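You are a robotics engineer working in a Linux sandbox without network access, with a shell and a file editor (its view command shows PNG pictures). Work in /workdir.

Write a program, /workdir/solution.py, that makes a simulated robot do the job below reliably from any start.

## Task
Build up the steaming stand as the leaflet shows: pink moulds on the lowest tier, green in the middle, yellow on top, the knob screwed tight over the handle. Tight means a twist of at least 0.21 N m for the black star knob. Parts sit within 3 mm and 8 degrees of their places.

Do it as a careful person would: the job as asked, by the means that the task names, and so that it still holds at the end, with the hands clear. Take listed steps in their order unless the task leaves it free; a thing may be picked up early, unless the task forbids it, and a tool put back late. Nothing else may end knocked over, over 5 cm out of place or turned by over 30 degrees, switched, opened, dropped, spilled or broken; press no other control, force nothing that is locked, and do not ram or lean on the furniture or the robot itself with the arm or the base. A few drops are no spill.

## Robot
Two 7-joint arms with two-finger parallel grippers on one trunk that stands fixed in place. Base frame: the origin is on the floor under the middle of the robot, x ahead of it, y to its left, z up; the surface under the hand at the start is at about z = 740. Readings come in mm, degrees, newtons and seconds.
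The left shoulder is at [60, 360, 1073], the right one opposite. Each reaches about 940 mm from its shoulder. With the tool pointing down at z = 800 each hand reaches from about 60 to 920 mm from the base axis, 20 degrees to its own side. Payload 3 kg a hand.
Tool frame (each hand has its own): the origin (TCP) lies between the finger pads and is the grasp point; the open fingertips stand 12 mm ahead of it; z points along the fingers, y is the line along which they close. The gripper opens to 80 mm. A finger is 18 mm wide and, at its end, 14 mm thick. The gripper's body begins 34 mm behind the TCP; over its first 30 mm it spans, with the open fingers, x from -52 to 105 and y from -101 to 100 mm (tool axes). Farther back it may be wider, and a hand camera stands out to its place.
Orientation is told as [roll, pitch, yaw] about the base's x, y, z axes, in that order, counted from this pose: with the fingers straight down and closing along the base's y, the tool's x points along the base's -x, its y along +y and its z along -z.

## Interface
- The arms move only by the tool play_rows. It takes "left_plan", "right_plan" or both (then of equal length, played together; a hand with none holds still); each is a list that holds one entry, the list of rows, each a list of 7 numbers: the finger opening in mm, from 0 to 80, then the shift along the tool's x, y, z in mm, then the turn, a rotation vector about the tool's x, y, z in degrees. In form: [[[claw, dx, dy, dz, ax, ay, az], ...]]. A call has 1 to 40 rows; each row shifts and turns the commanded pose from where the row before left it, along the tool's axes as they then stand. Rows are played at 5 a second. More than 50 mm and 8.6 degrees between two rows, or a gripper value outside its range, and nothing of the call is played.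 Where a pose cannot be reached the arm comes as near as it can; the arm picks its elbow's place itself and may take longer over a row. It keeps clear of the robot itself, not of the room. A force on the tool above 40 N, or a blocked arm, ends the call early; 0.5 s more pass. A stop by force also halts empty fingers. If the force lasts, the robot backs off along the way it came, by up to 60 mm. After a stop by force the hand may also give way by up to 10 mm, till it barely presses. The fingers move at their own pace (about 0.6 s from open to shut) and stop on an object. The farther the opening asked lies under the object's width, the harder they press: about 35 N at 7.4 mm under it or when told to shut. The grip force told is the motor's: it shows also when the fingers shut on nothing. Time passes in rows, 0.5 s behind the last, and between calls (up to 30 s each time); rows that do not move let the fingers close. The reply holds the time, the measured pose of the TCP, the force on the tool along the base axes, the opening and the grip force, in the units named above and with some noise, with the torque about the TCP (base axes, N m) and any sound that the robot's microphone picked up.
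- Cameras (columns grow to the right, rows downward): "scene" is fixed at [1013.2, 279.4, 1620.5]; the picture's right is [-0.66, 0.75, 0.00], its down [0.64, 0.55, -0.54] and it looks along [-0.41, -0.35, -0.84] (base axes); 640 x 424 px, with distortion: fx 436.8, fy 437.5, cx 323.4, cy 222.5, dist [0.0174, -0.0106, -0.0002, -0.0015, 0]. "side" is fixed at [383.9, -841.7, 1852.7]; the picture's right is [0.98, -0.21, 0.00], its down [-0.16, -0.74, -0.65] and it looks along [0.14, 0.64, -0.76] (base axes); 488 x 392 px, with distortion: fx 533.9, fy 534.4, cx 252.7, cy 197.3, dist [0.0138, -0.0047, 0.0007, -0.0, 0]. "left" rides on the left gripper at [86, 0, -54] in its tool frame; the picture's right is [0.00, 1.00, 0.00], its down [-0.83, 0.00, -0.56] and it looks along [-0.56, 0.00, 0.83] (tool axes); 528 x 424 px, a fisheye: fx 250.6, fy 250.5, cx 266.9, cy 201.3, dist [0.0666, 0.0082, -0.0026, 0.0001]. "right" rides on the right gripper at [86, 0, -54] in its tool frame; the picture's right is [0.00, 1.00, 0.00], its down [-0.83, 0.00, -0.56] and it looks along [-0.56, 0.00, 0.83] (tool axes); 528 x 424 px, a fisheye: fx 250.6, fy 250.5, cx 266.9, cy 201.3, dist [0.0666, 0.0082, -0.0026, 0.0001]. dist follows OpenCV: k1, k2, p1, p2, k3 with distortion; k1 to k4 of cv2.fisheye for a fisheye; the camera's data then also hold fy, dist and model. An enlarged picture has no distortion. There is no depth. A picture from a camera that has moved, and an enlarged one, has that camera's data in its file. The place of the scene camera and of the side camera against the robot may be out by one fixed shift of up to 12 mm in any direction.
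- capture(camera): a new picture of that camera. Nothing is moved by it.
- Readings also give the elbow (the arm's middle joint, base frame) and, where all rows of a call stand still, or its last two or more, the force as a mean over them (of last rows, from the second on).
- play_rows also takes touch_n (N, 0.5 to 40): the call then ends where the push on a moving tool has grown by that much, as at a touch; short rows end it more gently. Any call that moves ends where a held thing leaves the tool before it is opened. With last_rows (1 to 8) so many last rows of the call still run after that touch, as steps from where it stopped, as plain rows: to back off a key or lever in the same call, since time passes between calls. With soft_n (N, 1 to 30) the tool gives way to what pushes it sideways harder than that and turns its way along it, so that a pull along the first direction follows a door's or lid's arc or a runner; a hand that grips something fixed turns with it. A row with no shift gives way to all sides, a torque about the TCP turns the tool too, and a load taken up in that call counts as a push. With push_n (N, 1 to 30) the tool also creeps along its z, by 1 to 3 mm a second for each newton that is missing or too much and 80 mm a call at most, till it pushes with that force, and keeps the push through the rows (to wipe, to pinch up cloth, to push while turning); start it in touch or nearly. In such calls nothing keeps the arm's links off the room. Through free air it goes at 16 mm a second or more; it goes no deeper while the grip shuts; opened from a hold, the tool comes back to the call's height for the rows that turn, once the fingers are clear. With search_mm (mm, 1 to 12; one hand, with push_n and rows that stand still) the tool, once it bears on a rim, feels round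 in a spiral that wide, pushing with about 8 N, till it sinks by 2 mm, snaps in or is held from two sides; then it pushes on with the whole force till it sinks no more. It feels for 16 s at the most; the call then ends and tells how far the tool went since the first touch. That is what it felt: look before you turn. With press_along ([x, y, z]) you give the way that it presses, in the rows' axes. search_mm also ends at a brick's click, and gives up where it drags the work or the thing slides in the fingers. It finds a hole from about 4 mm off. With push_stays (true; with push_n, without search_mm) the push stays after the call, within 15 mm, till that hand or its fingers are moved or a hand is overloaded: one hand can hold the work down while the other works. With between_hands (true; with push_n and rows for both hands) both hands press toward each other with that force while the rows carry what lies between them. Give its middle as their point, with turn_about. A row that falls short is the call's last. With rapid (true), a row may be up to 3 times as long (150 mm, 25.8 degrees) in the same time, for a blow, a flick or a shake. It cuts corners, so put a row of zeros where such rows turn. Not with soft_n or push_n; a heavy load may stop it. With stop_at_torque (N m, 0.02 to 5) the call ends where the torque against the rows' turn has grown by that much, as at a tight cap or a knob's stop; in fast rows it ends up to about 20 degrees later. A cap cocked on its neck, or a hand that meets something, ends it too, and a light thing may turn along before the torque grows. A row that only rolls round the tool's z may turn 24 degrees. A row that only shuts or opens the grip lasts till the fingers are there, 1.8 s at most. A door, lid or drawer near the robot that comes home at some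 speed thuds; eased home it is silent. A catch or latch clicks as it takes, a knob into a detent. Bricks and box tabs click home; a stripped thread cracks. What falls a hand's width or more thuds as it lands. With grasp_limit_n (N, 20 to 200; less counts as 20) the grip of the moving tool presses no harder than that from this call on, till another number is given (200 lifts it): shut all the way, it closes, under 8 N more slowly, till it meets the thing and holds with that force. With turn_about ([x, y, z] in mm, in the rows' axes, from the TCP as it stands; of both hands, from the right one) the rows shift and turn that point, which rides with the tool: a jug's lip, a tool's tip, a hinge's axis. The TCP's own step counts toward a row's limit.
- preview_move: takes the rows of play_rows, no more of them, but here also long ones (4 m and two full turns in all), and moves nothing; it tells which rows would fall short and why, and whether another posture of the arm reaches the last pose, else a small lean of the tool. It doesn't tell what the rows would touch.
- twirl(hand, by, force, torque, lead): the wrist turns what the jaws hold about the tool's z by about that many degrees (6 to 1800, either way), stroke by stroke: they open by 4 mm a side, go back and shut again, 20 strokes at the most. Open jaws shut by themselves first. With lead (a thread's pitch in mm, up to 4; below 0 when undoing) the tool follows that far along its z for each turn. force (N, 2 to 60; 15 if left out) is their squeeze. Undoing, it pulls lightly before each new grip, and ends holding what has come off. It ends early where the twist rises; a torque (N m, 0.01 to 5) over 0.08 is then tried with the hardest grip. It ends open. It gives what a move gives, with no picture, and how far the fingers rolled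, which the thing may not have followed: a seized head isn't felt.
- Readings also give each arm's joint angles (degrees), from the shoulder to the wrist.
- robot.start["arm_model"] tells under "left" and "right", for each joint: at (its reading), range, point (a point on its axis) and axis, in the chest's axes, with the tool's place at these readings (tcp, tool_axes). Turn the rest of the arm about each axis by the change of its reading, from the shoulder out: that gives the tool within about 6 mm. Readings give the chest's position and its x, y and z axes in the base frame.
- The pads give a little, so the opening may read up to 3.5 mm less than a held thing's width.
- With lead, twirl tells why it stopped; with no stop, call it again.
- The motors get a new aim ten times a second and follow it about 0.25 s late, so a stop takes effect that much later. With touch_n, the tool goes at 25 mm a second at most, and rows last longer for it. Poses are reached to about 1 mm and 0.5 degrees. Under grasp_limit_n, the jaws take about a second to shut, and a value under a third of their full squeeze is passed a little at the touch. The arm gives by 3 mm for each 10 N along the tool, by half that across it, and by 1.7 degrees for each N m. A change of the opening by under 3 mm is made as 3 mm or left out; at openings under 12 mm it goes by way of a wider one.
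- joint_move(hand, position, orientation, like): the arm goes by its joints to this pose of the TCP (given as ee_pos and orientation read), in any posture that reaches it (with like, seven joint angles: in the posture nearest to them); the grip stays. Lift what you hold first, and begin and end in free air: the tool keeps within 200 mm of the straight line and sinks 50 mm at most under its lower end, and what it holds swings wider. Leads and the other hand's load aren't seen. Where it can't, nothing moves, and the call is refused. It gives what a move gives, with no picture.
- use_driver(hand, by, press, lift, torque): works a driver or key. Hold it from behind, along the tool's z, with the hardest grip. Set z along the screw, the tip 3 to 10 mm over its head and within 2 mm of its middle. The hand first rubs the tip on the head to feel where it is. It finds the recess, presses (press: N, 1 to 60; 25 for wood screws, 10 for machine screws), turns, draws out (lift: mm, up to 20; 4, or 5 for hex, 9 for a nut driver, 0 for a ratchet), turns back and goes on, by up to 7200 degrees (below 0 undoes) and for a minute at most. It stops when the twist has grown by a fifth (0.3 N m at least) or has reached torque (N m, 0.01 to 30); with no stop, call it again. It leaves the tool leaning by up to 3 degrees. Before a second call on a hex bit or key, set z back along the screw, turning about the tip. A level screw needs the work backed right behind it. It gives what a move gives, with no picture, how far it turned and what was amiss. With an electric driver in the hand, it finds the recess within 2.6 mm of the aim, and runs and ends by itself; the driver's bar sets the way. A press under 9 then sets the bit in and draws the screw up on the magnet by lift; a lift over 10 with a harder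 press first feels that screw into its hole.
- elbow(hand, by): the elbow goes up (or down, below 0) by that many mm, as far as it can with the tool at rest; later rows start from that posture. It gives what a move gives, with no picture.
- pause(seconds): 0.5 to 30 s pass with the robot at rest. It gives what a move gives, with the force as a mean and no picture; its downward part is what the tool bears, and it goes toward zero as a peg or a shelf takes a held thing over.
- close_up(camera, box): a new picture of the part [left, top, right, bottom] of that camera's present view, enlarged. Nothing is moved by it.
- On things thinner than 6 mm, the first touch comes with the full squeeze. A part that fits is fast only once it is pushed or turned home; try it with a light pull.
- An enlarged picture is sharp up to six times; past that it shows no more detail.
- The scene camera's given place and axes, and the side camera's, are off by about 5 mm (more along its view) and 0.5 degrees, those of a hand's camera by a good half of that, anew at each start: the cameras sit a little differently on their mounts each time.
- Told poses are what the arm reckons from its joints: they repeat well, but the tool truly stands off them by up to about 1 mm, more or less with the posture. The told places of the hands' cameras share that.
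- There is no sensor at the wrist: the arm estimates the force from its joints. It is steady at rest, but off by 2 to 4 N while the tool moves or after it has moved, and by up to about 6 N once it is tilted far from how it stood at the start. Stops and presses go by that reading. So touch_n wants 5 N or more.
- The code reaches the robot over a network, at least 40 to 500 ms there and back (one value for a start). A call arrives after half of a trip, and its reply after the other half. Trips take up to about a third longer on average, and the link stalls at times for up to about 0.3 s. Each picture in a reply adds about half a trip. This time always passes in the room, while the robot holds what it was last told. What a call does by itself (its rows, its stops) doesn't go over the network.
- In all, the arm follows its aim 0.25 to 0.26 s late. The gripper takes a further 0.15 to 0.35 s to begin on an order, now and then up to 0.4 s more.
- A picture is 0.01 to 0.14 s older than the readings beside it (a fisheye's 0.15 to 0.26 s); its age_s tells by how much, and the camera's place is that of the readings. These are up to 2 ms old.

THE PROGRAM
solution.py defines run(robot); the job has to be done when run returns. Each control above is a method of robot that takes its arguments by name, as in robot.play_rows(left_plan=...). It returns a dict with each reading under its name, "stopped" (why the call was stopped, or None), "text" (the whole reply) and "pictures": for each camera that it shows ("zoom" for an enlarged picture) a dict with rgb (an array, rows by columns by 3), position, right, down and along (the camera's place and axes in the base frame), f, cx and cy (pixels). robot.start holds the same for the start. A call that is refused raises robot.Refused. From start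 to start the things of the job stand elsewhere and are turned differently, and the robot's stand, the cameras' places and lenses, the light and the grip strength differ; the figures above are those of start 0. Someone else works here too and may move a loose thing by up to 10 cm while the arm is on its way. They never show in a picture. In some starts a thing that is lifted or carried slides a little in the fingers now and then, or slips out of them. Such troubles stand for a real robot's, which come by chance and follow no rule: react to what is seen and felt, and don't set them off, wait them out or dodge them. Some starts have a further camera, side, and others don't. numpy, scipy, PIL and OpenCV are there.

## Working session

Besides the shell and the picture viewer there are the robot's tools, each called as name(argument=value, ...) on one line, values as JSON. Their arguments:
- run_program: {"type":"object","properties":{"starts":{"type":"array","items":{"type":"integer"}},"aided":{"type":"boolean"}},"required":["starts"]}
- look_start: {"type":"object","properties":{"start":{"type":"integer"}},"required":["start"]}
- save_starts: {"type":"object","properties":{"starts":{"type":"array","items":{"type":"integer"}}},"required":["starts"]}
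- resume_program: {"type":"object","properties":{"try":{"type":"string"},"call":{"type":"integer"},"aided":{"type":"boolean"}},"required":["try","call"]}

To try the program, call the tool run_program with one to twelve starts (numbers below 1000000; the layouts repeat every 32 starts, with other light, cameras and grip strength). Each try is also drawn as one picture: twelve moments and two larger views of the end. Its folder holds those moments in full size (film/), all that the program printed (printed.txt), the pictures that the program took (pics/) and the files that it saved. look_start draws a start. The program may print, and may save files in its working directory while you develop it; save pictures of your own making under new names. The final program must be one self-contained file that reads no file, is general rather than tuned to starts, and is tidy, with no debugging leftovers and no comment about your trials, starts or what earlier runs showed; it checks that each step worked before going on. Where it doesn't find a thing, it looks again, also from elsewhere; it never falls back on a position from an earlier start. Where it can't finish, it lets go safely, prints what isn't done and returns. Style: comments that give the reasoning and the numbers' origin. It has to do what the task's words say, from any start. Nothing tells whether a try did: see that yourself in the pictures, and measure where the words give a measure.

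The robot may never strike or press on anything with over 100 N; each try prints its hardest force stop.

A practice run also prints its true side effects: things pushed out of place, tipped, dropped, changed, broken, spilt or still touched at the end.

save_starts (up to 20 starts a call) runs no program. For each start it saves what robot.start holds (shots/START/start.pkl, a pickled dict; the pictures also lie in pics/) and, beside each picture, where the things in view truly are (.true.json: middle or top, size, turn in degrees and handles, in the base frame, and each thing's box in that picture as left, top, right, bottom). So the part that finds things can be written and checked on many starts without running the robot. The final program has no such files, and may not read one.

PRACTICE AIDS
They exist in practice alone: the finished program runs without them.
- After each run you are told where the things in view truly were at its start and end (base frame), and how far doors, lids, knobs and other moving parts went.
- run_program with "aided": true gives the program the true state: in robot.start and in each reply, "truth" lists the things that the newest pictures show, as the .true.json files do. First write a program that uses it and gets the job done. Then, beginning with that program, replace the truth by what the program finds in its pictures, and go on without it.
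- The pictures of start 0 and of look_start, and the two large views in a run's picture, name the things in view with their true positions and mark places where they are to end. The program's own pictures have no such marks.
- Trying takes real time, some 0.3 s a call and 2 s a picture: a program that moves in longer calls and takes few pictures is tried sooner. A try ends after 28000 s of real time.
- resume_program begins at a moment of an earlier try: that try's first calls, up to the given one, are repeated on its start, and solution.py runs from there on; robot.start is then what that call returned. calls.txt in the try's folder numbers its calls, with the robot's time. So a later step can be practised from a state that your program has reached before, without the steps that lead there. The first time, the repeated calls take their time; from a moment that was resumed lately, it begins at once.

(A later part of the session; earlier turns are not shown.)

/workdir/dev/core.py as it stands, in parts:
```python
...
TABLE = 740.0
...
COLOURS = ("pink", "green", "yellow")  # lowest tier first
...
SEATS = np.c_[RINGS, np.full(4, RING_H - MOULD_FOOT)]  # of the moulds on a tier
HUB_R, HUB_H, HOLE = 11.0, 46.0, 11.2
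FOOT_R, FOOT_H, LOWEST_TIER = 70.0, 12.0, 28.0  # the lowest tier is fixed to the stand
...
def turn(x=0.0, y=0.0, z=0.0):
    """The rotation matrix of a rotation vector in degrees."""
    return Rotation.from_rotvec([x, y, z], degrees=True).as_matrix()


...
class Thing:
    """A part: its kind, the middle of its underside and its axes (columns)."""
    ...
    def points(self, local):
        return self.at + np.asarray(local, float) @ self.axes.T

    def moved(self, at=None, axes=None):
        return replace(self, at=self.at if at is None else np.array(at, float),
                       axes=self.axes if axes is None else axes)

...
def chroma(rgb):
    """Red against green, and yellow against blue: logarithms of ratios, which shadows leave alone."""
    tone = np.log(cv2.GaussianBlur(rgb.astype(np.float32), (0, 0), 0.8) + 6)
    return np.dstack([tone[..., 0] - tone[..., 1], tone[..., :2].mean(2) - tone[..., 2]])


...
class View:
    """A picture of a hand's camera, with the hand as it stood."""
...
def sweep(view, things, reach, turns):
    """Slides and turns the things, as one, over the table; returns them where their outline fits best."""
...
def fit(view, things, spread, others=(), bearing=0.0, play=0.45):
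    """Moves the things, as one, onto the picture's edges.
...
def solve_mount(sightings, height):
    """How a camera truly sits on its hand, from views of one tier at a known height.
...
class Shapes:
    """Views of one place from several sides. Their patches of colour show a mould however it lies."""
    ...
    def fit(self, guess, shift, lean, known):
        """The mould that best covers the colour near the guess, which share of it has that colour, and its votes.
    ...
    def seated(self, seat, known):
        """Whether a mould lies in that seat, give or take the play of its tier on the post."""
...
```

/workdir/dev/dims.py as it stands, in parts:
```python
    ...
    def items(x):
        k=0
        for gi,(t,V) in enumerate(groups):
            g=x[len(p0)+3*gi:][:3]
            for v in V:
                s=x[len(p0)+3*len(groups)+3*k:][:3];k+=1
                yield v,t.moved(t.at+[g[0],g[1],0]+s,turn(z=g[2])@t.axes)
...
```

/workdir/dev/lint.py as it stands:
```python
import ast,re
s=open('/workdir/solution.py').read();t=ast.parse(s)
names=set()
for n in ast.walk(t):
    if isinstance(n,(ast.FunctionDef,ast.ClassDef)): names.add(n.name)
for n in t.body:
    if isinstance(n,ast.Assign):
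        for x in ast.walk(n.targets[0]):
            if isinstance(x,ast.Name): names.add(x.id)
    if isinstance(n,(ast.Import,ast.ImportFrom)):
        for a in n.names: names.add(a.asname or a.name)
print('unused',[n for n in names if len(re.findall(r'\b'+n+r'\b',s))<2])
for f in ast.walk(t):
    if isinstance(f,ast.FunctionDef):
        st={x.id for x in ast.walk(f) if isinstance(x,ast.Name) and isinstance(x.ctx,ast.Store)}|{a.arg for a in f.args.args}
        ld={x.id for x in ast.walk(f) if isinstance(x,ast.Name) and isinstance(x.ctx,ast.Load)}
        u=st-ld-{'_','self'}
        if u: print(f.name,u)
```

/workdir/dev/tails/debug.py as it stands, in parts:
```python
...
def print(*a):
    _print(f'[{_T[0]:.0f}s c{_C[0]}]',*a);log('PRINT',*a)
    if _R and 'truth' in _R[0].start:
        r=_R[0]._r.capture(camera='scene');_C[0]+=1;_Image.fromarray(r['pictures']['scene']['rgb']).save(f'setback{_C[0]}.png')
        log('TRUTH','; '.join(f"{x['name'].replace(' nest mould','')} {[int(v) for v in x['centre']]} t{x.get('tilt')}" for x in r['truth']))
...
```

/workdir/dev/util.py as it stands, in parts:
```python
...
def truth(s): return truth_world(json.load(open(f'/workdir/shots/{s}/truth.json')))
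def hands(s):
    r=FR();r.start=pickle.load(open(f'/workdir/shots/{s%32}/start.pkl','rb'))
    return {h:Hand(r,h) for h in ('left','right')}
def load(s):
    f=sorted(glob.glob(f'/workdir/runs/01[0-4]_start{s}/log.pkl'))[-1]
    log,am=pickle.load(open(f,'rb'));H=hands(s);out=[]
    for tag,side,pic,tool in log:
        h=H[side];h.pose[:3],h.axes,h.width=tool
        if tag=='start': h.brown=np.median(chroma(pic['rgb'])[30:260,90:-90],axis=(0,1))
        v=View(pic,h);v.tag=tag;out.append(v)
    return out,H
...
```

View /tmp/s62.png

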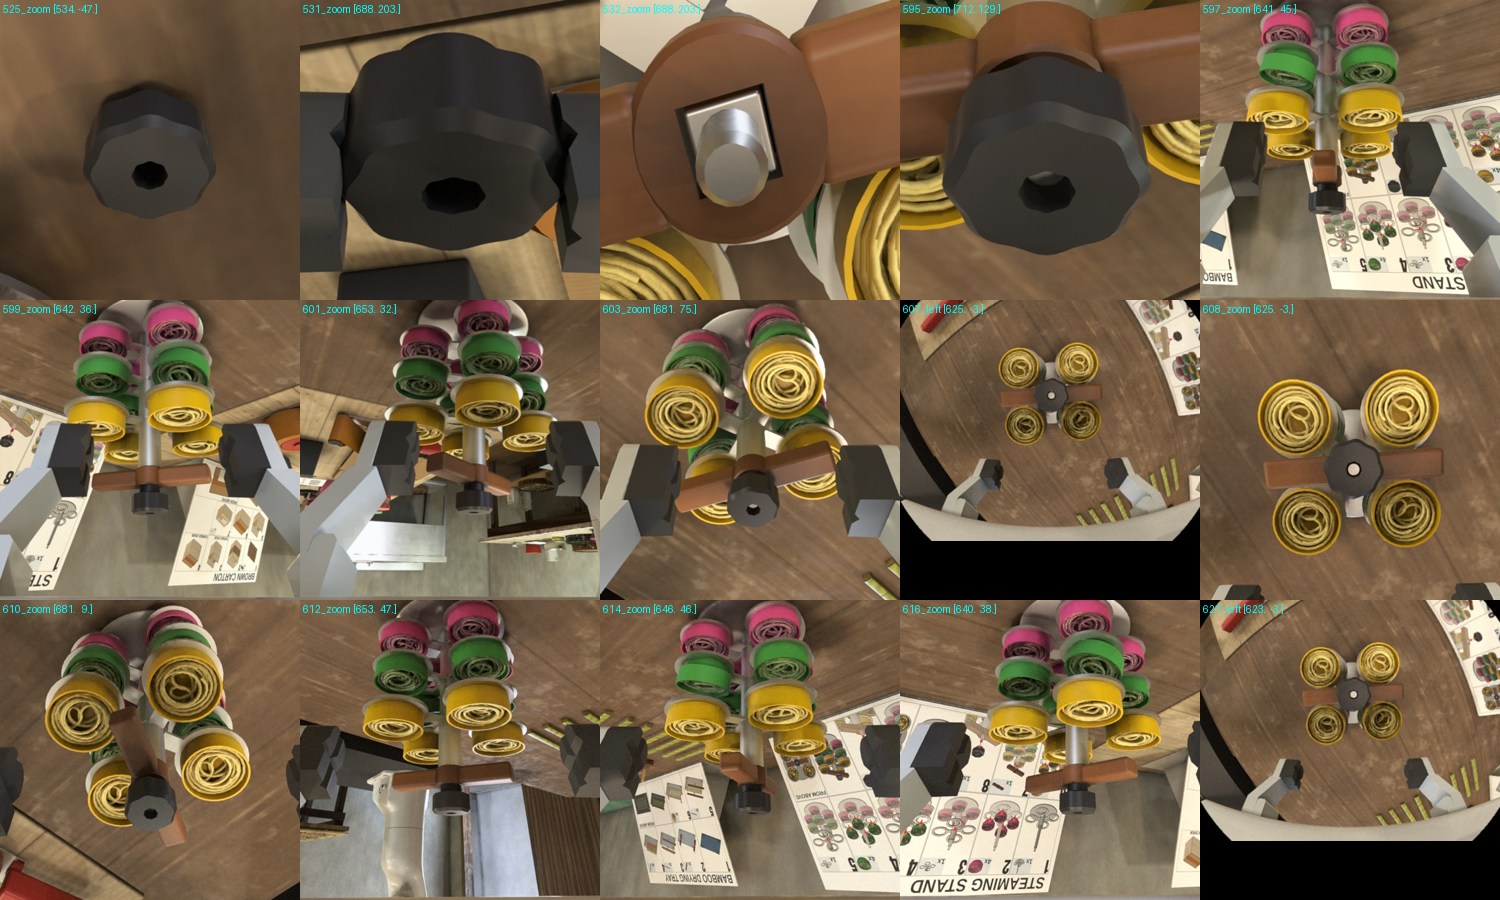

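```bash
cd /workdir; cat > dev/t_reinspect.py <<'EOF'
import sys;sys.path.insert(0,'/workdir/dev')
from util import *
import core
def run(d,s,base):
    D=f'/workdir/runs/{d}_start{s}/pics/'
    N=sorted([f.split('/')[-1][:-5] for f in glob.glob(D+'*.json')],key=lambda n:int(n.split('_')[0]))
    def pic(n):
        j=json.load(open(D+n+'.json'));j={k:np.array(v) if isinstance(v,list) else v for k,v in j.items()};j['rgb']=np.array(Image.open(D+n+'.png').convert('RGB'));return j
    H=hands(s)
    for k,h in H.items(): h.brown=np.median(chroma(pic('000_'+k)['rgb'])[30:260,90:-90],axis=(0,1))
    def view(n,h,w):
        p=pic(n);A=np.stack([p[k] for k in('right','down','along')],1);h.axes=A@h.eye_axes.T;h.pose[:3]=p['position']-h.axes@h.eye-(0,0,h.bias);h.width=w
        return View(p,h)
    Z=[n for n in N if 'zoom' in n];tier=[t for t in truth(s%32) if t.kind=='tier' and t.at[2]>745][0]
    first=[n for n in N if n[:3]!='000'];k=0
    cal=[n for n in Z[:9]][1:]
    for h,ns in((H['left'],cal[:4]),(H['right'],cal[4:])):
        S=[]
        for n in ns:
            v=view(n,h,80);f=fit(v,sweep(v,[tier],16,(-4,0,4)),(3,3,8,1,1,3),[]);S.append((v,f))
        if min(f.match for _,f in S)>0.55: h.mount,h.bias,dis=solve_mount(S,TABLE+LOWEST_TIER)
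        else: print('  no calibration',h.side,[round(f.match,2) for _,f in S])
    # inspections: four zooms in a row whose cameras stand ~310 mm from the stand's middle
    def side(n):
        j=json.load(open(D+n+'.json'));return 480<j['f']<620 and j['position'][2]>900 and 270<np.linalg.norm(np.array(j['position'])-(base[0],base[1],840))<350 and int(n.split('_')[0])>30
    groups=[];cur=[]
    for n in N:
        if 'zoom' in n and side(n): cur.append(n)
        else:
            if len(cur)>=3: groups.append(cur[-4:])
            cur=[]
    if len(cur)>=3: groups.append(cur[-4:])
    return H,view,groups
def stand(base,yaw):
    A=turn(z=yaw);st=[Thing('post',np.r_[base,TABLE],A)]
    for k,c in enumerate(COLOURS):
        t=Thing('tier',np.r_[base,TABLE+LOWEST_TIER+k*HUB_H],A);st+=[t]+[Thing('mould',a,colour=c) for a in t.points(SEATS)]
    return st
if __name__=='__main__':
    for d,s,base,yaw,hy in(('055',62,(650,43),-115,-26),('055',63,(722,9),-100,-101),('053',71,(656,63),-94,-5),('053',78,(591,-23),-91,88)):
        if len(sys.argv)>1 and str(s) not in sys.argv[1:]: continue
        H,view,groups=run(d,s,base);print(s,groups[-4:])
        for g in groups[-2:]:
            best=None
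            for h in H.values():
                V=[view(n,h,60) for n in g];st=stand(base,yaw)+[Thing('handle',np.r_[base,906],turn(z=hy))]
                m=np.mean([fit(v,st[11:16],(4,4,0,2,2,4),st[:11]+st[16:],play=1.2).match for v in V])
                if best is None or m>best[0]: best=m,h,V
            m,h,V=best;print(' ',g,h.side,round(m,2))
            sh=Shapes(V,np.r_[base,840.],135)
            for seat in [t for t in st if t.kind=='mould'][::-1]:
                kn=[t for t in st if t is not seat];seat2=seat.moved()
                mould,share,votes=sh.fit(seat2,4,10,kn);off=mould.waist-seat.waist
                level=sh.fit(seat.moved(seat.at+(0,0,.7)),np.array([4,4,0]),0,kn)[2];gain=(votes-level)*1.7**2
                if off[2]>1.3 or mould.lean>7 or gain>40 or share<.7: print('    ',seat.colour,seat.at[:2].round(),'share %.2f lean %.1f'%(share,mould.lean),'off',off.round(1),'gain %.0f'%gain,'seated',sh.seated(seat2,kn))
EOF
export OMP_NUM_THREADS=1; (python3 dev/t_reinspect.py 62 71 > /tmp/a.txt 2>&1 & python3 dev/t_reinspect.py 63 78 > /tmp/b.txt 2>&1; wait); cat /tmp/a.txt /tmp/b.txt | cut -c1-260
```

```text
62 [['490_zoom', '492_zoom', '494_zoom', '496_zoom'], ['516_zoom', '518_zoom', '520_zoom', '522_zoom'], ['597_zoom', '599_zoom', '601_zoom', '603_zoom'], ['610_zoom', '612_zoom', '614_zoom', '616_zoom']]
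  ['597_zoom', '599_zoom', '601_zoom', '603_zoom'] right 0.65
     yellow [597.  24.] share 0.89 lean 0.2 off [-0.9  1.8 -0.1] gain 96 seated True
     yellow [631.  96.] share 0.97 lean 1.2 off [-0.3  0.7 -0.2] gain 65 seated True
     yellow [703.  62.] share 0.91 lean 2.1 off [-0.9  0.1  0.2] gain 67 seated True
     yellow [669. -10.] share 0.90 lean 1.4 off [-2.4  1.  -0.6] gain 154 seated True
     green [597.  24.] share 0.87 lean 11.2 off [-2.5  8.6  4.4] gain 314 seated False
     green [703.  62.] share 0.90 lean 6.6 off [ 1.9 -1.5 -2.3] gain 143 seated True
     pink [597.  24.] share 0.89 lean 2.2 off [-1.1  0.4 -1.5] gain 64 seated True
     pink [703.  62.] share 0.84 lean 20.0 off [ 1.7  1.8 -7. ] gain 106 seated True
     pink [669. -10.] share 0.90 lean 6.3 off [-0.5 -0.9 -3.1] gain 66 seated True
  ['610_zoom', '612_zoom', '614_zoom', '616_zoom'] right 0.75
     yellow [597.  24.] share 0.97 lean 3.8 off [-0.7  0.9  1.4] gain 46 seated True
     yellow [631.  96.] share 0.92 lean 2.5 off [-2.  -2.   1.6] gain 84 seated True
     green [597.  24.] share 0.87 lean 8.0 off [-3.5  6.3  6.3] gain 234 seated False
     green [631.  96.] share 0.95 lean 7.7 off [1.1 2.1 1.6] gain 46 seated True
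     green [703.  62.] share 0.96 lean 16.3 off [ 0.1 -4.  -7. ] gain 140 seated True
     green [669. -10.] share 0.87 lean 10.1 off [-4.6  0.1  3.3] gain 83 seated False
     pink [703.  62.] share 0.89 lean 5.6 off [-1.5  0.5 -2.4] gain 49 seated True
71 [['347_zoom', '349_zoom', '351_zoom', '353_zoom'], ['378_zoom', '380_zoom', '382_zoom'], ['434_zoom', '436_zoom', '438_zoom', '440_zoom'], ['446_zoom', '448_zoom', '450_zoom', '453_zoom']]
  ['434_zoom', '436_zoom', '438_zoom', '440_zoom'] left 0.72
     yellow [619. 106.] share 0.86 lean 26.2 off [ 0.9 -0.2 -5. ] gain 128 seated True
     yellow [699. 100.] share 0.89 lean 0.1 off [1.5 1.5 0. ] gain 96 seated True
     yellow [693.  20.] share 0.77 lean 49.6 off [ 0.1  3.1 -5.1] gain 891 seated True
     green [613.  26.] share 0.97 lean 2.7 off [-0.6  0.9  0.1] gain 59 seated True
     green [619. 106.] share 0.98 lean 0.4 off [1.5 2.2 0.1] gain 106 seated True
     green [699. 100.] share 0.94 lean 0.9 off [ 3.2  3.  -0.3] gain 102 seated True
     green [693.  20.] share 0.84 lean 0.5 off [ 1.3  4.1 -0.1] gain 64 seated True
     pink [619. 106.] share 0.96 lean 0.2 off [ 1.1  1.3 -0.1] gain 81 seated True
     pink [699. 100.] share 0.92 lean 2.7 off [ 2.2  3.1 -1.2] gain 67 seated True
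  ['446_zoom', '448_zoom', '450_zoom', '453_zoom'] left 0.78
     yellow [613.  26.] share 0.97 lean 4.2 off [-1.4  0.5  0.9] gain 40 seated True
     yellow [699. 100.] share 0.96 lean 0.6 off [ 0.7 -0.2  0.3] gain 68 seated True
     yellow [693.  20.] share 0.92 lean 1.3 off [ 1.1  0.2 -0.7] gain 237 seated True
     green [619. 106.] share 0.98 lean 1.5 off [1.6 1.8 0. ] gain 81 seated True
     green [699. 100.] share 0.94 lean 0.5 off [ 3.2  3.  -0.3] gain 87 seated True
     green [693.  20.] share 0.83 lean 1.1 off [ 1.4  2.9 -0.6] gain 66 seated True
     pink [619. 106.] share 0.96 lean 0.5 off [ 1.7  1.7 -0.1] gain 66 seated True
     pink [699. 100.] share 0.93 lean 3.1 off [ 2.6  2.9 -1.3] gain 72 seated True
     pink [693.  20.] share 0.86 lean 1.1 off [ 1.5  1.1 -0.5] gain 43 seated True
63 [['407_zoom', '409_zoom', '411_zoom'], ['439_zoom', '441_zoom', '444_zoom'], ['546_zoom', '548_zoom', '550_zoom'], ['562_zoom', '564_zoom', '566_zoom']]
  ['546_zoom', '548_zoom', '550_zoom'] left 0.66
     yellow [676. -23.] share 0.90 lean 2.8 off [ 0.  -1.5  0.5] gain 85 seated True
     yellow [690.  55.] share 0.88 lean 1.8 off [-1.5  0.   0.4] gain 43 seated True
     yellow [768.  41.] share 0.86 lean 73.0 off [-3.7 -3.3 -3.7] gain 436 seated True
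     yellow [754. -37.] share 0.92 lean 1.2 off [ 0.2 -1.3  0.5] gain 40 seated True
     green [676. -23.] share 0.98 lean 0.6 off [-0.6 -0.7 -0.2] gain 92 seated True
     green [690.  55.] share 0.94 lean 0.4 off [-1.3  1.   0. ] gain 52 seated True
     green [754. -37.] share 0.96 lean 1.0 off [-0.  -0.3  0.1] gain 69 seated True
     pink [676. -23.] share 0.93 lean 1.2 off [-1.6  0.2 -0.5] gain 90 seated True
     pink [754. -37.] share 0.91 lean 1.4 off [-0.2 -2.2 -0.7] gain 64 seated True
  ['562_zoom', '564_zoom', '566_zoom'] left 0.73
     yellow [676. -23.] share 0.99 lean 2.8 off [-1.2 -0.3  0.6] gain 73 seated True
     yellow [690.  55.] share 0.99 lean 0.3 off [-0.9 -0.4  0.1] gain 114 seated True
     yellow [768.  41.] share 0.98 lean 1.0 off [-0.3  0.2  0.3] gain 65 seated True
     yellow [754. -37.] share 0.98 lean 0.5 off [-0.7  0.4 -0.2] gain 81 seated True
     green [676. -23.] share 0.97 lean 1.3 off [-0.5 -0.4 -0.1] gain 47 seated True
     green [690.  55.] share 0.98 lean 0.3 off [-0.2  0.1 -0.2] gain 95 seated True
     green [768.  41.] share 0.98 lean 1.6 off [0.  2.6 0.7] gain 44 seated True
     pink [690.  55.] share 0.98 lean 1.2 off [-0.9  0.7 -0.2] gain 46 seated True
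     pink [754. -37.] share 0.86 lean 19.0 off [-4.9 -1.3  2.4] gain 22 seated True
  no calibration left [np.float64(0.14), np.float64(0.12), np.float64(0.15), np.float64(0.15)]
  no calibration right [np.float64(0.17), np.float64(0.13), np.float64(0.17), np.float64(0.11)]
78 [['259_zoom', '262_zoom', '264_zoom', '266_zoom'], ['388_zoom', '390_zoom', '393_zoom', '395_zoom']]
  ['259_zoom', '262_zoom', '264_zoom', '266_zoom'] left 0.31
     yellow [550. -62.] share 0.00 lean 22.4 off [  1.1 -10.7 -41.4] gain 2326 seated False
     yellow [552.  18.] share 0.34 lean 20.4 off [  7.6  23.1 -20.3] gain 1306 seated False
     yellow [632.  16.] share 0.17 lean 23.8 off [  3.4   1.2 -37. ] gain 1989 seated False
     yellow [630. -64.] share 0.11 lean 22.6 off [  2.   -2.2 -37.3] gain 2027 seated False
     green [550. -62.] share 0.95 lean 1.5 off [-0.1 -2.  -0.7] gain 124 seated True
     green [552.  18.] share 0.98 lean 15.3 off [-6.5 -1.5  2. ] gain 133 seated True
     green [632.  16.] share 0.98 lean 1.7 off [-4.1  3.1 -1.1] gain 69 seated True
     green [630. -64.] share 0.95 lean 1.3 off [ 0.3  2.  -0.7] gain 139 seated True
     pink [550. -62.] share 0.89 lean 2.5 off [-0.4 -1.7 -1.2] gain 165 seated True
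     pink [552.  18.] share 0.86 lean 29.4 off [-4.9 -0.5 -1.9] gain 119 seated True
     pink [632.  16.] share 0.82 lean 1.5 off [-1.4  2.2 -1.6] gain 99 seated True
     pink [630. -64.] share 0.91 lean 2.2 off [-0.   0.8 -1.2] gain 168 seated True
  ['388_zoom', '390_zoom', '393_zoom', '395_zoom'] left 0.76
     yellow [550. -62.] share 0.89 lean 0.2 off [-0.3 -2.1  0.1] gain 62 seated True
     yellow [552.  18.] share 0.88 lean 2.4 off [-2.1 -0.3 -0.5] gain 151 seated True
     yellow [632.  16.] share 0.89 lean 2.1 off [-1.7  1.9 -0.3] gain 100 seated True
     yellow [630. -64.] share 0.91 lean 2.4 off [ 0.8  1.1 -0.9] gain 248 seated True
     green [550. -62.] share 0.89 lean 3.7 off [ 0.  -2.2 -1.6] gain 191 seated True
     green [552.  18.] share 0.91 lean 2.7 off [-4.6 -2.3 -0.8] gain 117 seated True
     green [632.  16.] share 0.92 lean 3.2 off [-3.7  3.  -1.8] gain 128 seated True
     green [630. -64.] share 0.91 lean 1.0 off [ 1.7  1.6 -2.2] gain 125 seated True
     pink [550. -62.] share 0.90 lean 1.7 off [-0.5 -1.6 -2.2] gain 107 seated True
     pink [552.  18.] share 0.86 lean 29.4 off [-3.6 -1.1 -3.1] gain 87 seated True
     pink [632.  16.] share 0.74 lean 27.6 off [-3.4  3.6 -4.8] gain 92 seated True
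     pink [630. -64.] share 0.86 lean 3.6 off [ 0.5  0.5 -1.6] gain 83 seated True
```

```bash
cd /workdir; cmp solution.py dev/bak/final_b.py && echo same; wc -l solution.py; python3 dev/lint.py | head; ls dev dev/src | head -80
```

```text
same
1956 solution.py
unused []
dev:
ba.py
ba2.pkl
ba2.py
bak
build.sh
core.py
det.pkl
dims.py
dry.sh
ed.py
ev.sh
fake.py
fake2.py
hand.py
jolts.py
kin.py
knobs.pkl
knobs.py
lib0.py
lint.py
meas.py
meas2.py
mj
mont.py
mounts.pkl
replay.py
sheet.py
src
t_arm.py
t_askew.py
t_cal.py
t_col.py
t_cov.py
t_creep.py
t_crowd.py
t_det.py
t_gain.py
t_inspect.py
t_knob.py
t_mask.py
t_mould.py
t_plan.py
t_reinspect.py
t_seated.py
t_shapes.py
t_stand.py
t_tex.py
tails
util.py

dev/src:
10_parts.py
20_motion.py
30_vision.py
40_job.py
```

```bash
cd /workdir; grep -n "def \|^class " solution.py | head -200
```

```text
43:def turn(x=0.0, y=0.0, z=0.0):
48:def wrap(angle, period=360.0):
52:def circle(radius, z, count, centre=(0.0, 0.0)):
59:class Thing:
67:    def key(self):
71:    def name(self):
75:    def yaw(self):
79:    def lean(self):
83:    def waist(self):
87:    def astray(self):
91:    def points(self, local):
94:    def moved(self, at=None, axes=None):
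98:    def flipped(self):
101:    def cylinders(self):
111:def lying(colour, waist, axis):
118:def toppled(knob, bearing):
138:def tool_axes(pose):
145:def raised(pose, height):
149:def still(count):
153:def rolls(angle, step=22.5):
159:def hand_boxes(opening):
175:def hand_skin(opening):
186:class Linkage:
189:    def __init__(self, model, chest):
198:    def forward(self, joints):
210:    def step(self, joints, poses):
219:    def follow(self, joints, paths):
233:    def balls(self, joints):
246:def clearance(points, radii, cylinders):
257:def apart(these, those):
262:class Blocked(Exception):
266:class Hand:
271:    def __init__(self, robot, side):
290:    def read(self, reply):
304:    def play(self, rows, **options):
318:    def move(self, *goals, step=45.0, **options):
335:    def rub(self, radius):
341:    def ease(self):
346:    def down(self):
349:    def mean_twist(self, angle, **options):
357:    def twirl(self, angle):
368:    def reset(self):
376:    def roll_room(self):
381:    def grip(self, opening):
386:    def carried(self, pose=None):
391:    def hold(self, thing):
394:    def poses_for(self, held, place, period):
404:    def nearest(self, poses):
407:    def gaps(self, poses, postures, skin, obstacles):
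418:    def yaws(self, step=15.0):
422:    def rate(self, poses, opening, obstacles):
434:    def route(self, goal, then, obstacles):
468:    def travel(self, way):
476:    def go(self, poses, marks, obstacles, then=None):
485:    def face(self, point, distance, obstacles, yaw, tilt, sight):
495:    def look(self, points=None):
519:def loop(points, shows, hollow=False):
526:def line(start, end, count, outward=(0, 0, 0), shows=ALWAYS):
531:def around(rows, count):
537:def wall(radius, bottom, top, count):
542:def square(width, z, count):
546:def star(radius, z):
553:def outlines():
581:def chroma(rgb):
587:def sample(image, pixels):
592:def level_grid(low, high, z, step):
597:class View:
603:    def __init__(self, picture, hand):
620:    def camera(self, mount=None):
625:    def eye(self):
628:    def facing(self, part):
632:    def project(self, points, mount=None):
644:    def shows(self, points, things=()):
667:    def cover(self, material):
674:    def outline(self, things, others=None):
690:    def edges(self, points, along, reach):
713:def shifted(things, pivot, shift, spin):
717:def sweep(view, things, reach, turns):
723:    def flat(points):
751:class Fit:
759:    def thing(self):
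763:def best_of(fits):
767:def fit(view, things, spread, others=(), bearing=0.0, play=0.45):
815:def solve_mount(sightings, height):
823:    def misses(x):
850:def patches(view, material, z, radius, fill, known, count):
859:    def total(image, reach):
874:def tinted(view, thing, others=()):
887:def coiled(view, mould):
894:def find_near(view, guess, reach, others=()):
909:def seems_seated(view, mould, others):
917:def spot(view, kind, colour, count, known, doubtful):
934:def overlaps(thing, others):
939:def entry(eye, rays, at, axes, radius, bottom, top):
950:def depths(eye, rays, things):
963:class Shapes:
967:    def __init__(self, views, middle, reach):
979:    def evidence(self, colour, known, middle, reach):
992:    def fit(self, guess, shift, lean, known):
999:        def covered(waists, axes, every):
1021:    def upturned(self, mould, known):
1031:    def seated(self, seat, known):
1042:    def search(self, colour, known):
1061:class Grasp:
1103:def grips(kind, rough=False):
1122:class Job:
1123:    def __init__(self, robot):
1140:    def needed(self):
1144:    def missing(self):
1148:    def in_order(self):
1152:    def forget(self, thing):
1155:    def from_post(self, thing):
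1158:    def others(self, *but):
1161:    def obstacles(self, *but):
1171:    def top(self):
1176:    def follow(self, part, seen):
1191:    def use(self, hand):
1197:    def park(self, hand):
1201:    def refresh(self, hand):
1207:    def go(self, hand, poses, marks, then):
1216:    def face(self, hand, point, distance=330, yaw=None, tilt=25, sight=25):
1222:    def around(self, point, distance, reach):
1236:    def locate(self, point, colour):
1240:    def views(self, near=None):
1255:    def review(self, view):
1271:    def recount(self, view, seat):
1285:    def survey(self, near=None):
1302:    def fit_stand(self, view, top, others=()):
1313:    def see_stand(self, views, more=()):
1323:    def search_stand(self, view):
1341:    def find_stand(self):
1345:    def inspect(self):
1366:    def calibrate(self, hand):
1390:    def varied(self, marks):
1394:    def best_marks(self, hand, ways, place, period, obstacles):
1400:    def best_hand(self, thing, ways, obstacles):
1405:    def options(self, things, seats, ways):
1417:    def choose(self, things, seats, rough=False):
1433:    def balances(self, seat):
1438:    def free_places(self, thing):
1452:    def seats(self, kind, colour):
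1463:    def approach(self, hand, held, place, period, height, *but):
1471:    def pick(self, hand, thing, held):
1498:    def draw_out(self, hand):
1506:    def clasp(self, hand, thing, pose, narrowest):
1515:    def see_held(self, hand, view=None):
1529:    def release(self, hand, height=HOVER):
1537:    def set_down(self, hand, places):
1550:    def seat_mould(self, hand, seat):
1583:    def see_post(self, hand):
1593:    def line_up(self, hand):
1615:    def lower(self, hand, stop, enough):
1630:    def confirm(self, hand, part):
1641:    def slide_on(self, hand):
1647:    def wrench(self, hand, angle, push):
1668:    def let_be(self, hand):
1673:    def screw_down(self, hand):
1690:    def unscrew(self, hand):
1706:    def relay(self, thing):
1724:    def make_way(self, thing):
1741:    def carry_stand(self, shift):
1760:    def reach_for(self, mould):
1783:    def right(self, stray):
1818:    def fetch(self, kind, colour):
1837:    def crowded(self, thing):
1846:    def put_on(self, kind, colour):
1860:    def advance(self):
1887:    def free_hands(self):
1902:    def take_stock(self):
1913:    def build(self):
1932:    def leave(self):
1948:def run(robot):
```

```bash
cd /workdir; sed -n 1,42p solution.py; sed -n 905,1060p solution.py
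```

```text
"""Builds up the steaming stand in the leaflet's order.

Four pink moulds, a tier, four green moulds, a tier, four yellow moulds, the handle, the knob.
Every part is found in the hand cameras' pictures, looked at again just before it is gripped,
measured in the fingers just before it is set down, and checked once it is let go. Each full tier,
and the finished stand, is inspected from four sides. After any setback everything is looked at
anew; a mould that has left its ring is put right, and what lies above it comes off for that.
Units are mm, degrees and newtons; places are in the robot's base frame.
"""
from collections import Counter
from contextlib import suppress
from dataclasses import dataclass, field, replace

import cv2
import numpy as np
from scipy.optimize import least_squares, linear_sum_assignment
from scipy.spatial.transform import Rotation

# ---------------------------------------------------------------------------------------------
# The parts. Sizes are measured from enlarged pictures; heights count from a part's underside.
# ---------------------------------------------------------------------------------------------
TABLE = 740.0
WORKSPACE = ((240, -620), (970, 620))  # the corners of the part of the table that the hands can work on
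COLOURS = ("pink", "green", "yellow")  # lowest tier first
LEAFLET = (4 * [("mould", "pink")] + [("tier", "")] + 4 * [("mould", "green")] + [("tier", "")]
           + 4 * [("mould", "yellow")] + [("handle", ""), ("knob", "")])

MOULD_R, MOULD_H, MOULD_FOOT = 27.0, 26.0, 9.0  # the foot hangs through the ring
WAIST = (MOULD_FOOT + MOULD_H) / 2  # the middle of its wide part
RING_IN, RING_OUT, RING_H = 22.9, 31.0, 3.0
RINGS = 40.0 * np.array([[1, 1], [-1, 1], [-1, -1], [1, -1]])  # on the square post's diagonals
SEATS = np.c_[RINGS, np.full(4, RING_H - MOULD_FOOT)]  # of the moulds on a tier
HUB_R, HUB_H, HOLE = 11.0, 46.0, 11.2
FOOT_R, FOOT_H, LOWEST_TIER = 70.0, 12.0, 28.0  # the lowest tier is fixed to the stand
POST, POST_TOP, STUD_R, STUD_TOP, PITCH = 10.0, 179.0, 4.0, 195.0, 1.25
HANDLE_L, HANDLE_W, HANDLE_H, HANDLE_R = 110.0, 17.7, 13.4, 12.8
KNOB_R, KNOB_H, KNOB_LOBES, KNOB_COLLAR = 16.0, 19.9, 8, 6.7
KNOB_STAR = (KNOB_COLLAR + KNOB_H) / 2  # the middle of its wide part
TURNS = 6  # the knob sinks over the stud by itself, all but this last part of its way
THREAD = TURNS * PITCH


        sure = sure and coiled(view, found.thing)
    return found.thing if sure else None


def seems_seated(view, mould, others):
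    """Whether the mould lies in its ring, as far as this one picture shows it."""
    found = fit(view, [mould], (3, 3, 0, 0, 0, 0), others, play=0.6)
    # An empty ring has much the same outline; only the colour tells them apart.
    tint, off = tinted(view, found.thing, others), np.linalg.norm(found.thing.at - mould.at)
    return found.sight < 0.45 or (found.match > SURE["mould"] and tint > 0.4 and off < 2.8)


def spot(view, kind, colour, count, known, doubtful):
    """Up to count parts of that kind and colour that lie upright on the table and are not yet known."""
    material, height, radius, fill, reach, _ = LOOKS[kind]
    found = []
    for middle in patches(view, colour or material, TABLE + height, radius, fill, known, count + 5):
        guess, closer = Thing(kind, np.r_[middle[:2], TABLE], colour=colour), view
        if len(found) == count or overlaps(guess, known + found):
            continue
        # Unless they are enlarged, other things look much like the small parts, and so does a mould on its head.
        if kind in ("handle", "knob") or (doubtful and kind == "mould"):
            closer = view.hand.look(circle(radius + reach, middle[2], 12, middle))
        thing = find_near(closer, guess, reach, known)
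        if thing and not overlaps(thing, known + found):
            found.append(thing)
    return found


def overlaps(thing, others):
    """Whether the thing's middle lies within one of the others."""
    return any((np.hypot(*(c[:, :2] - thing.at[:2]).T) < c[:, 2]).any() for c in map(Thing.cylinders, others))


def entry(eye, rays, at, axes, radius, bottom, top):
    """How far along each ray it enters a cylinder, for each of that cylinder's places and axes; inf for a miss."""
    off, axes = np.float32(eye - at), np.float32(axes)
    height, rise = (off * axes).sum(1, keepdims=True), axes @ rays.T + np.float32(1e-6)
    a, b = (1 - rise ** 2).clip(1e-6), off @ rays.T - height * rise
    half = np.sqrt((b * b - a * ((off ** 2).sum(1, keepdims=True) - height ** 2 - radius ** 2)).clip(0))
    ends = (bottom - height) / rise, (top - height) / rise
    enter, leave = np.maximum((-b - half) / a, np.minimum(*ends)), np.minimum((half - b) / a, np.maximum(*ends))
    return np.where(enter < leave, enter, np.inf)


def depths(eye, rays, things):
    """How far along each ray it meets one of the things."""
    nearest = np.full(len(rays), np.inf, np.float32)
    for thing in things:
        for x, y, *size in SOLIDS[thing.kind]:
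            cylinder = eye, rays, thing.points([[x, y, 0]]), thing.axes.T[2:]
            depth = entry(*cylinder, *map(float, size))[0]
            if size[0] == RING_OUT:
                depth[entry(*cylinder, RING_IN, 0, RING_H)[0] < depth + 0.01] = np.inf
            nearest = np.minimum(nearest, depth)
    return nearest


class Shapes:
    """Views of one place from several sides. Their patches of colour show a mould however it lies."""
    STEP = 1.7  # between the rays that stand for a view

    def __init__(self, views, middle, reach):
        self.views, self.middle, self.reach, self.bundles = views, middle, reach, []
        for view in views:
            across = np.linalg.svd((middle - view.eye)[None])[2][[1, 2, 0]]
            points = middle + level_grid((-reach, -reach), (reach, reach), 0, self.STEP) @ across
            seen, pixels = view.shows(points), view.project(points)
            rays = points[seen] - view.eye
            # Closing the patches fills in the shadows between the noodles.
            closed = {c: cv2.morphologyEx(view.cover(c), cv2.MORPH_CLOSE, np.ones((5, 5))) for c in COLOURS}
            tints = {colour: sample(cover, pixels)[seen] > 0.5 for colour, cover in closed.items()}
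            self.bundles.append((view.eye, np.float32(rays / np.linalg.norm(rays, axis=1, keepdims=True)), tints))

    def evidence(self, colour, known, middle, reach):
        """For each view, its rays near that place: how far each is free, and what it tells of a further mould.

        That is 1 for its colour and -1 for none, but 0 where a known mould accounts for the colour,
        and little for another mould's colour, as that mould may lie unknown in front.
        """
        known = [thing for thing in known if np.linalg.norm(thing.at - middle) < 300]
        for eye, rays, tints in self.bundles:
            near = ((middle - eye) ** 2).sum() - (rays @ (middle - eye)) ** 2 < reach ** 2
            rays, votes = rays[near], np.select([tints[colour], np.any([*tints.values()], 0)], [1, -0.2], -1)[near]
            votes[(votes > 0) & np.isfinite(depths(eye, rays, [t for t in known if t.colour == colour]))] = 0
            yield eye, rays, depths(eye, rays, known), np.float32(votes)

    def fit(self, guess, shift, lean, known):
        """The mould that best covers the colour near the guess, which share of it has that colour, and its votes.

        The best few of many trial poses breed the next ones, with ever smaller changes.
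        """
        bundles = list(self.evidence(guess.colour, known, guess.waist, MOULD_R + 5 + 2 * np.max(shift)))

        def covered(waists, axes, every):
            for eye, rays, free, votes in bundles:
                depth = np.minimum(*(entry(eye, rays[::every], waists - WAIST * axes, axes, *solid[2:])
                                     for solid in SOLIDS["mould"]))
                yield depth < free[::every], votes[::every]

        chance, waists, axes = np.random.default_rng(0), guess.waist[None], guess.axes.T[2:]
        for scale in np.geomspace(1, 0.03, 14):
            parents = chance.integers(len(waists), size=int(80 + 200 * scale))
            # A mould on its head has nearly the same outline.
            flips = np.where(chance.random((len(parents), 1)) < 0.15 * (lean > 30), -1, 1)
            changes = scale * chance.normal(size=(2, len(parents), 3))
            waists = np.vstack([waists, waists[parents] + shift * changes[0]])
            axes = np.vstack([axes, flips * axes[parents] + np.radians(lean) * changes[1]])
            axes /= np.linalg.norm(axes, axis=1, keepdims=True)
            best = np.argsort(-sum(hit @ votes for hit, votes in covered(waists, axes, 3 if scale > 0.2 else 1)))[:8]
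            waists, axes = waists[best], axes[best]
        votes = np.concatenate([votes[hit[0]] for hit, votes in covered(waists[:1], axes[:1], 1)])
        # Less than 8 square centimetres in all views together are no proof.
        share = (votes > 0).sum() / max(np.abs(votes).sum(), 800 / self.STEP ** 2)
        return lying(guess.colour, waists[0], axes[0]), share, votes.sum()

    def upturned(self, mould, known):
        """Whether the mould lies the other way up. The noodles tell, in the views that show one of its faces."""
        vote = 0
        for view in self.views:
            sight = view.facing(mould)
            face = mould if sight > 0 else mould.flipped()
            if abs(sight) > 0.3 and view.shows(face.points(circle(18, MOULD_H + 3, 8)), known).mean() > 0.8:
                vote += sight if coiled(view, face) else -sight
        return vote < 0

    def seated(self, seat, known):
        """Whether a mould lies in that seat, give or take the play of its tier on the post."""
        mould, share, votes = self.fit(seat, 4, 10, known)
        off = mould.waist - seat.waist
        # Caught on its ring, a mould lies 4 mm too high and leans by 11 degrees, or more; on its head, 2 mm too high.
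        caught = off[2] > (2.5 if mould.lean > 7.5 else 5) or (off[2] > 1.5 and self.upturned(mould, known))
        if caught:  # a mould that is mostly hidden fits many poses; a level one has to be 0.6 square centimetres worse
            level = self.fit(seat.moved(seat.at + (0, 0, 0.7)), np.array([4, 4, 0]), 0, known)[2]
            caught = (votes - level) * self.STEP ** 2 > 60
        return share > 0.55 and np.linalg.norm(off) < 15 and not caught

    def search(self, colour, known):
        """A mould of that colour that is not yet known, or None."""
        spots = np.vstack([level_grid(self.middle[:2] - self.reach, self.middle[:2] + self.reach, z, 10).reshape(-1, 3)
                           for z in np.arange(TABLE + 14, self.middle[2] + 55, 10)])
        counts = 0
        for eye, rays, _, votes in self.evidence(colour, known, self.middle, 2 * self.reach):
            off = np.float32(spots - eye)
            counts += np.sqrt(((off ** 2).sum(1, keepdims=True) - (off @ rays[votes > 0][::5].T) ** 2 < 18 ** 2).sum(1))
        mould, share, _ = self.fit(lying(colour, spots[counts.argmax()], (0, 0, 1)), 7, 70, known)
        if share < 0.75:
            return None
        mould = mould.flipped() if self.upturned(mould, known) else mould
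        return mould if mould.astray else Thing("mould", np.r_[mould.waist[:2], TABLE], colour=colour)


# ---------------------------------------------------------------------------------------------
# The job.
# ---------------------------------------------------------------------------------------------
@dataclass
```

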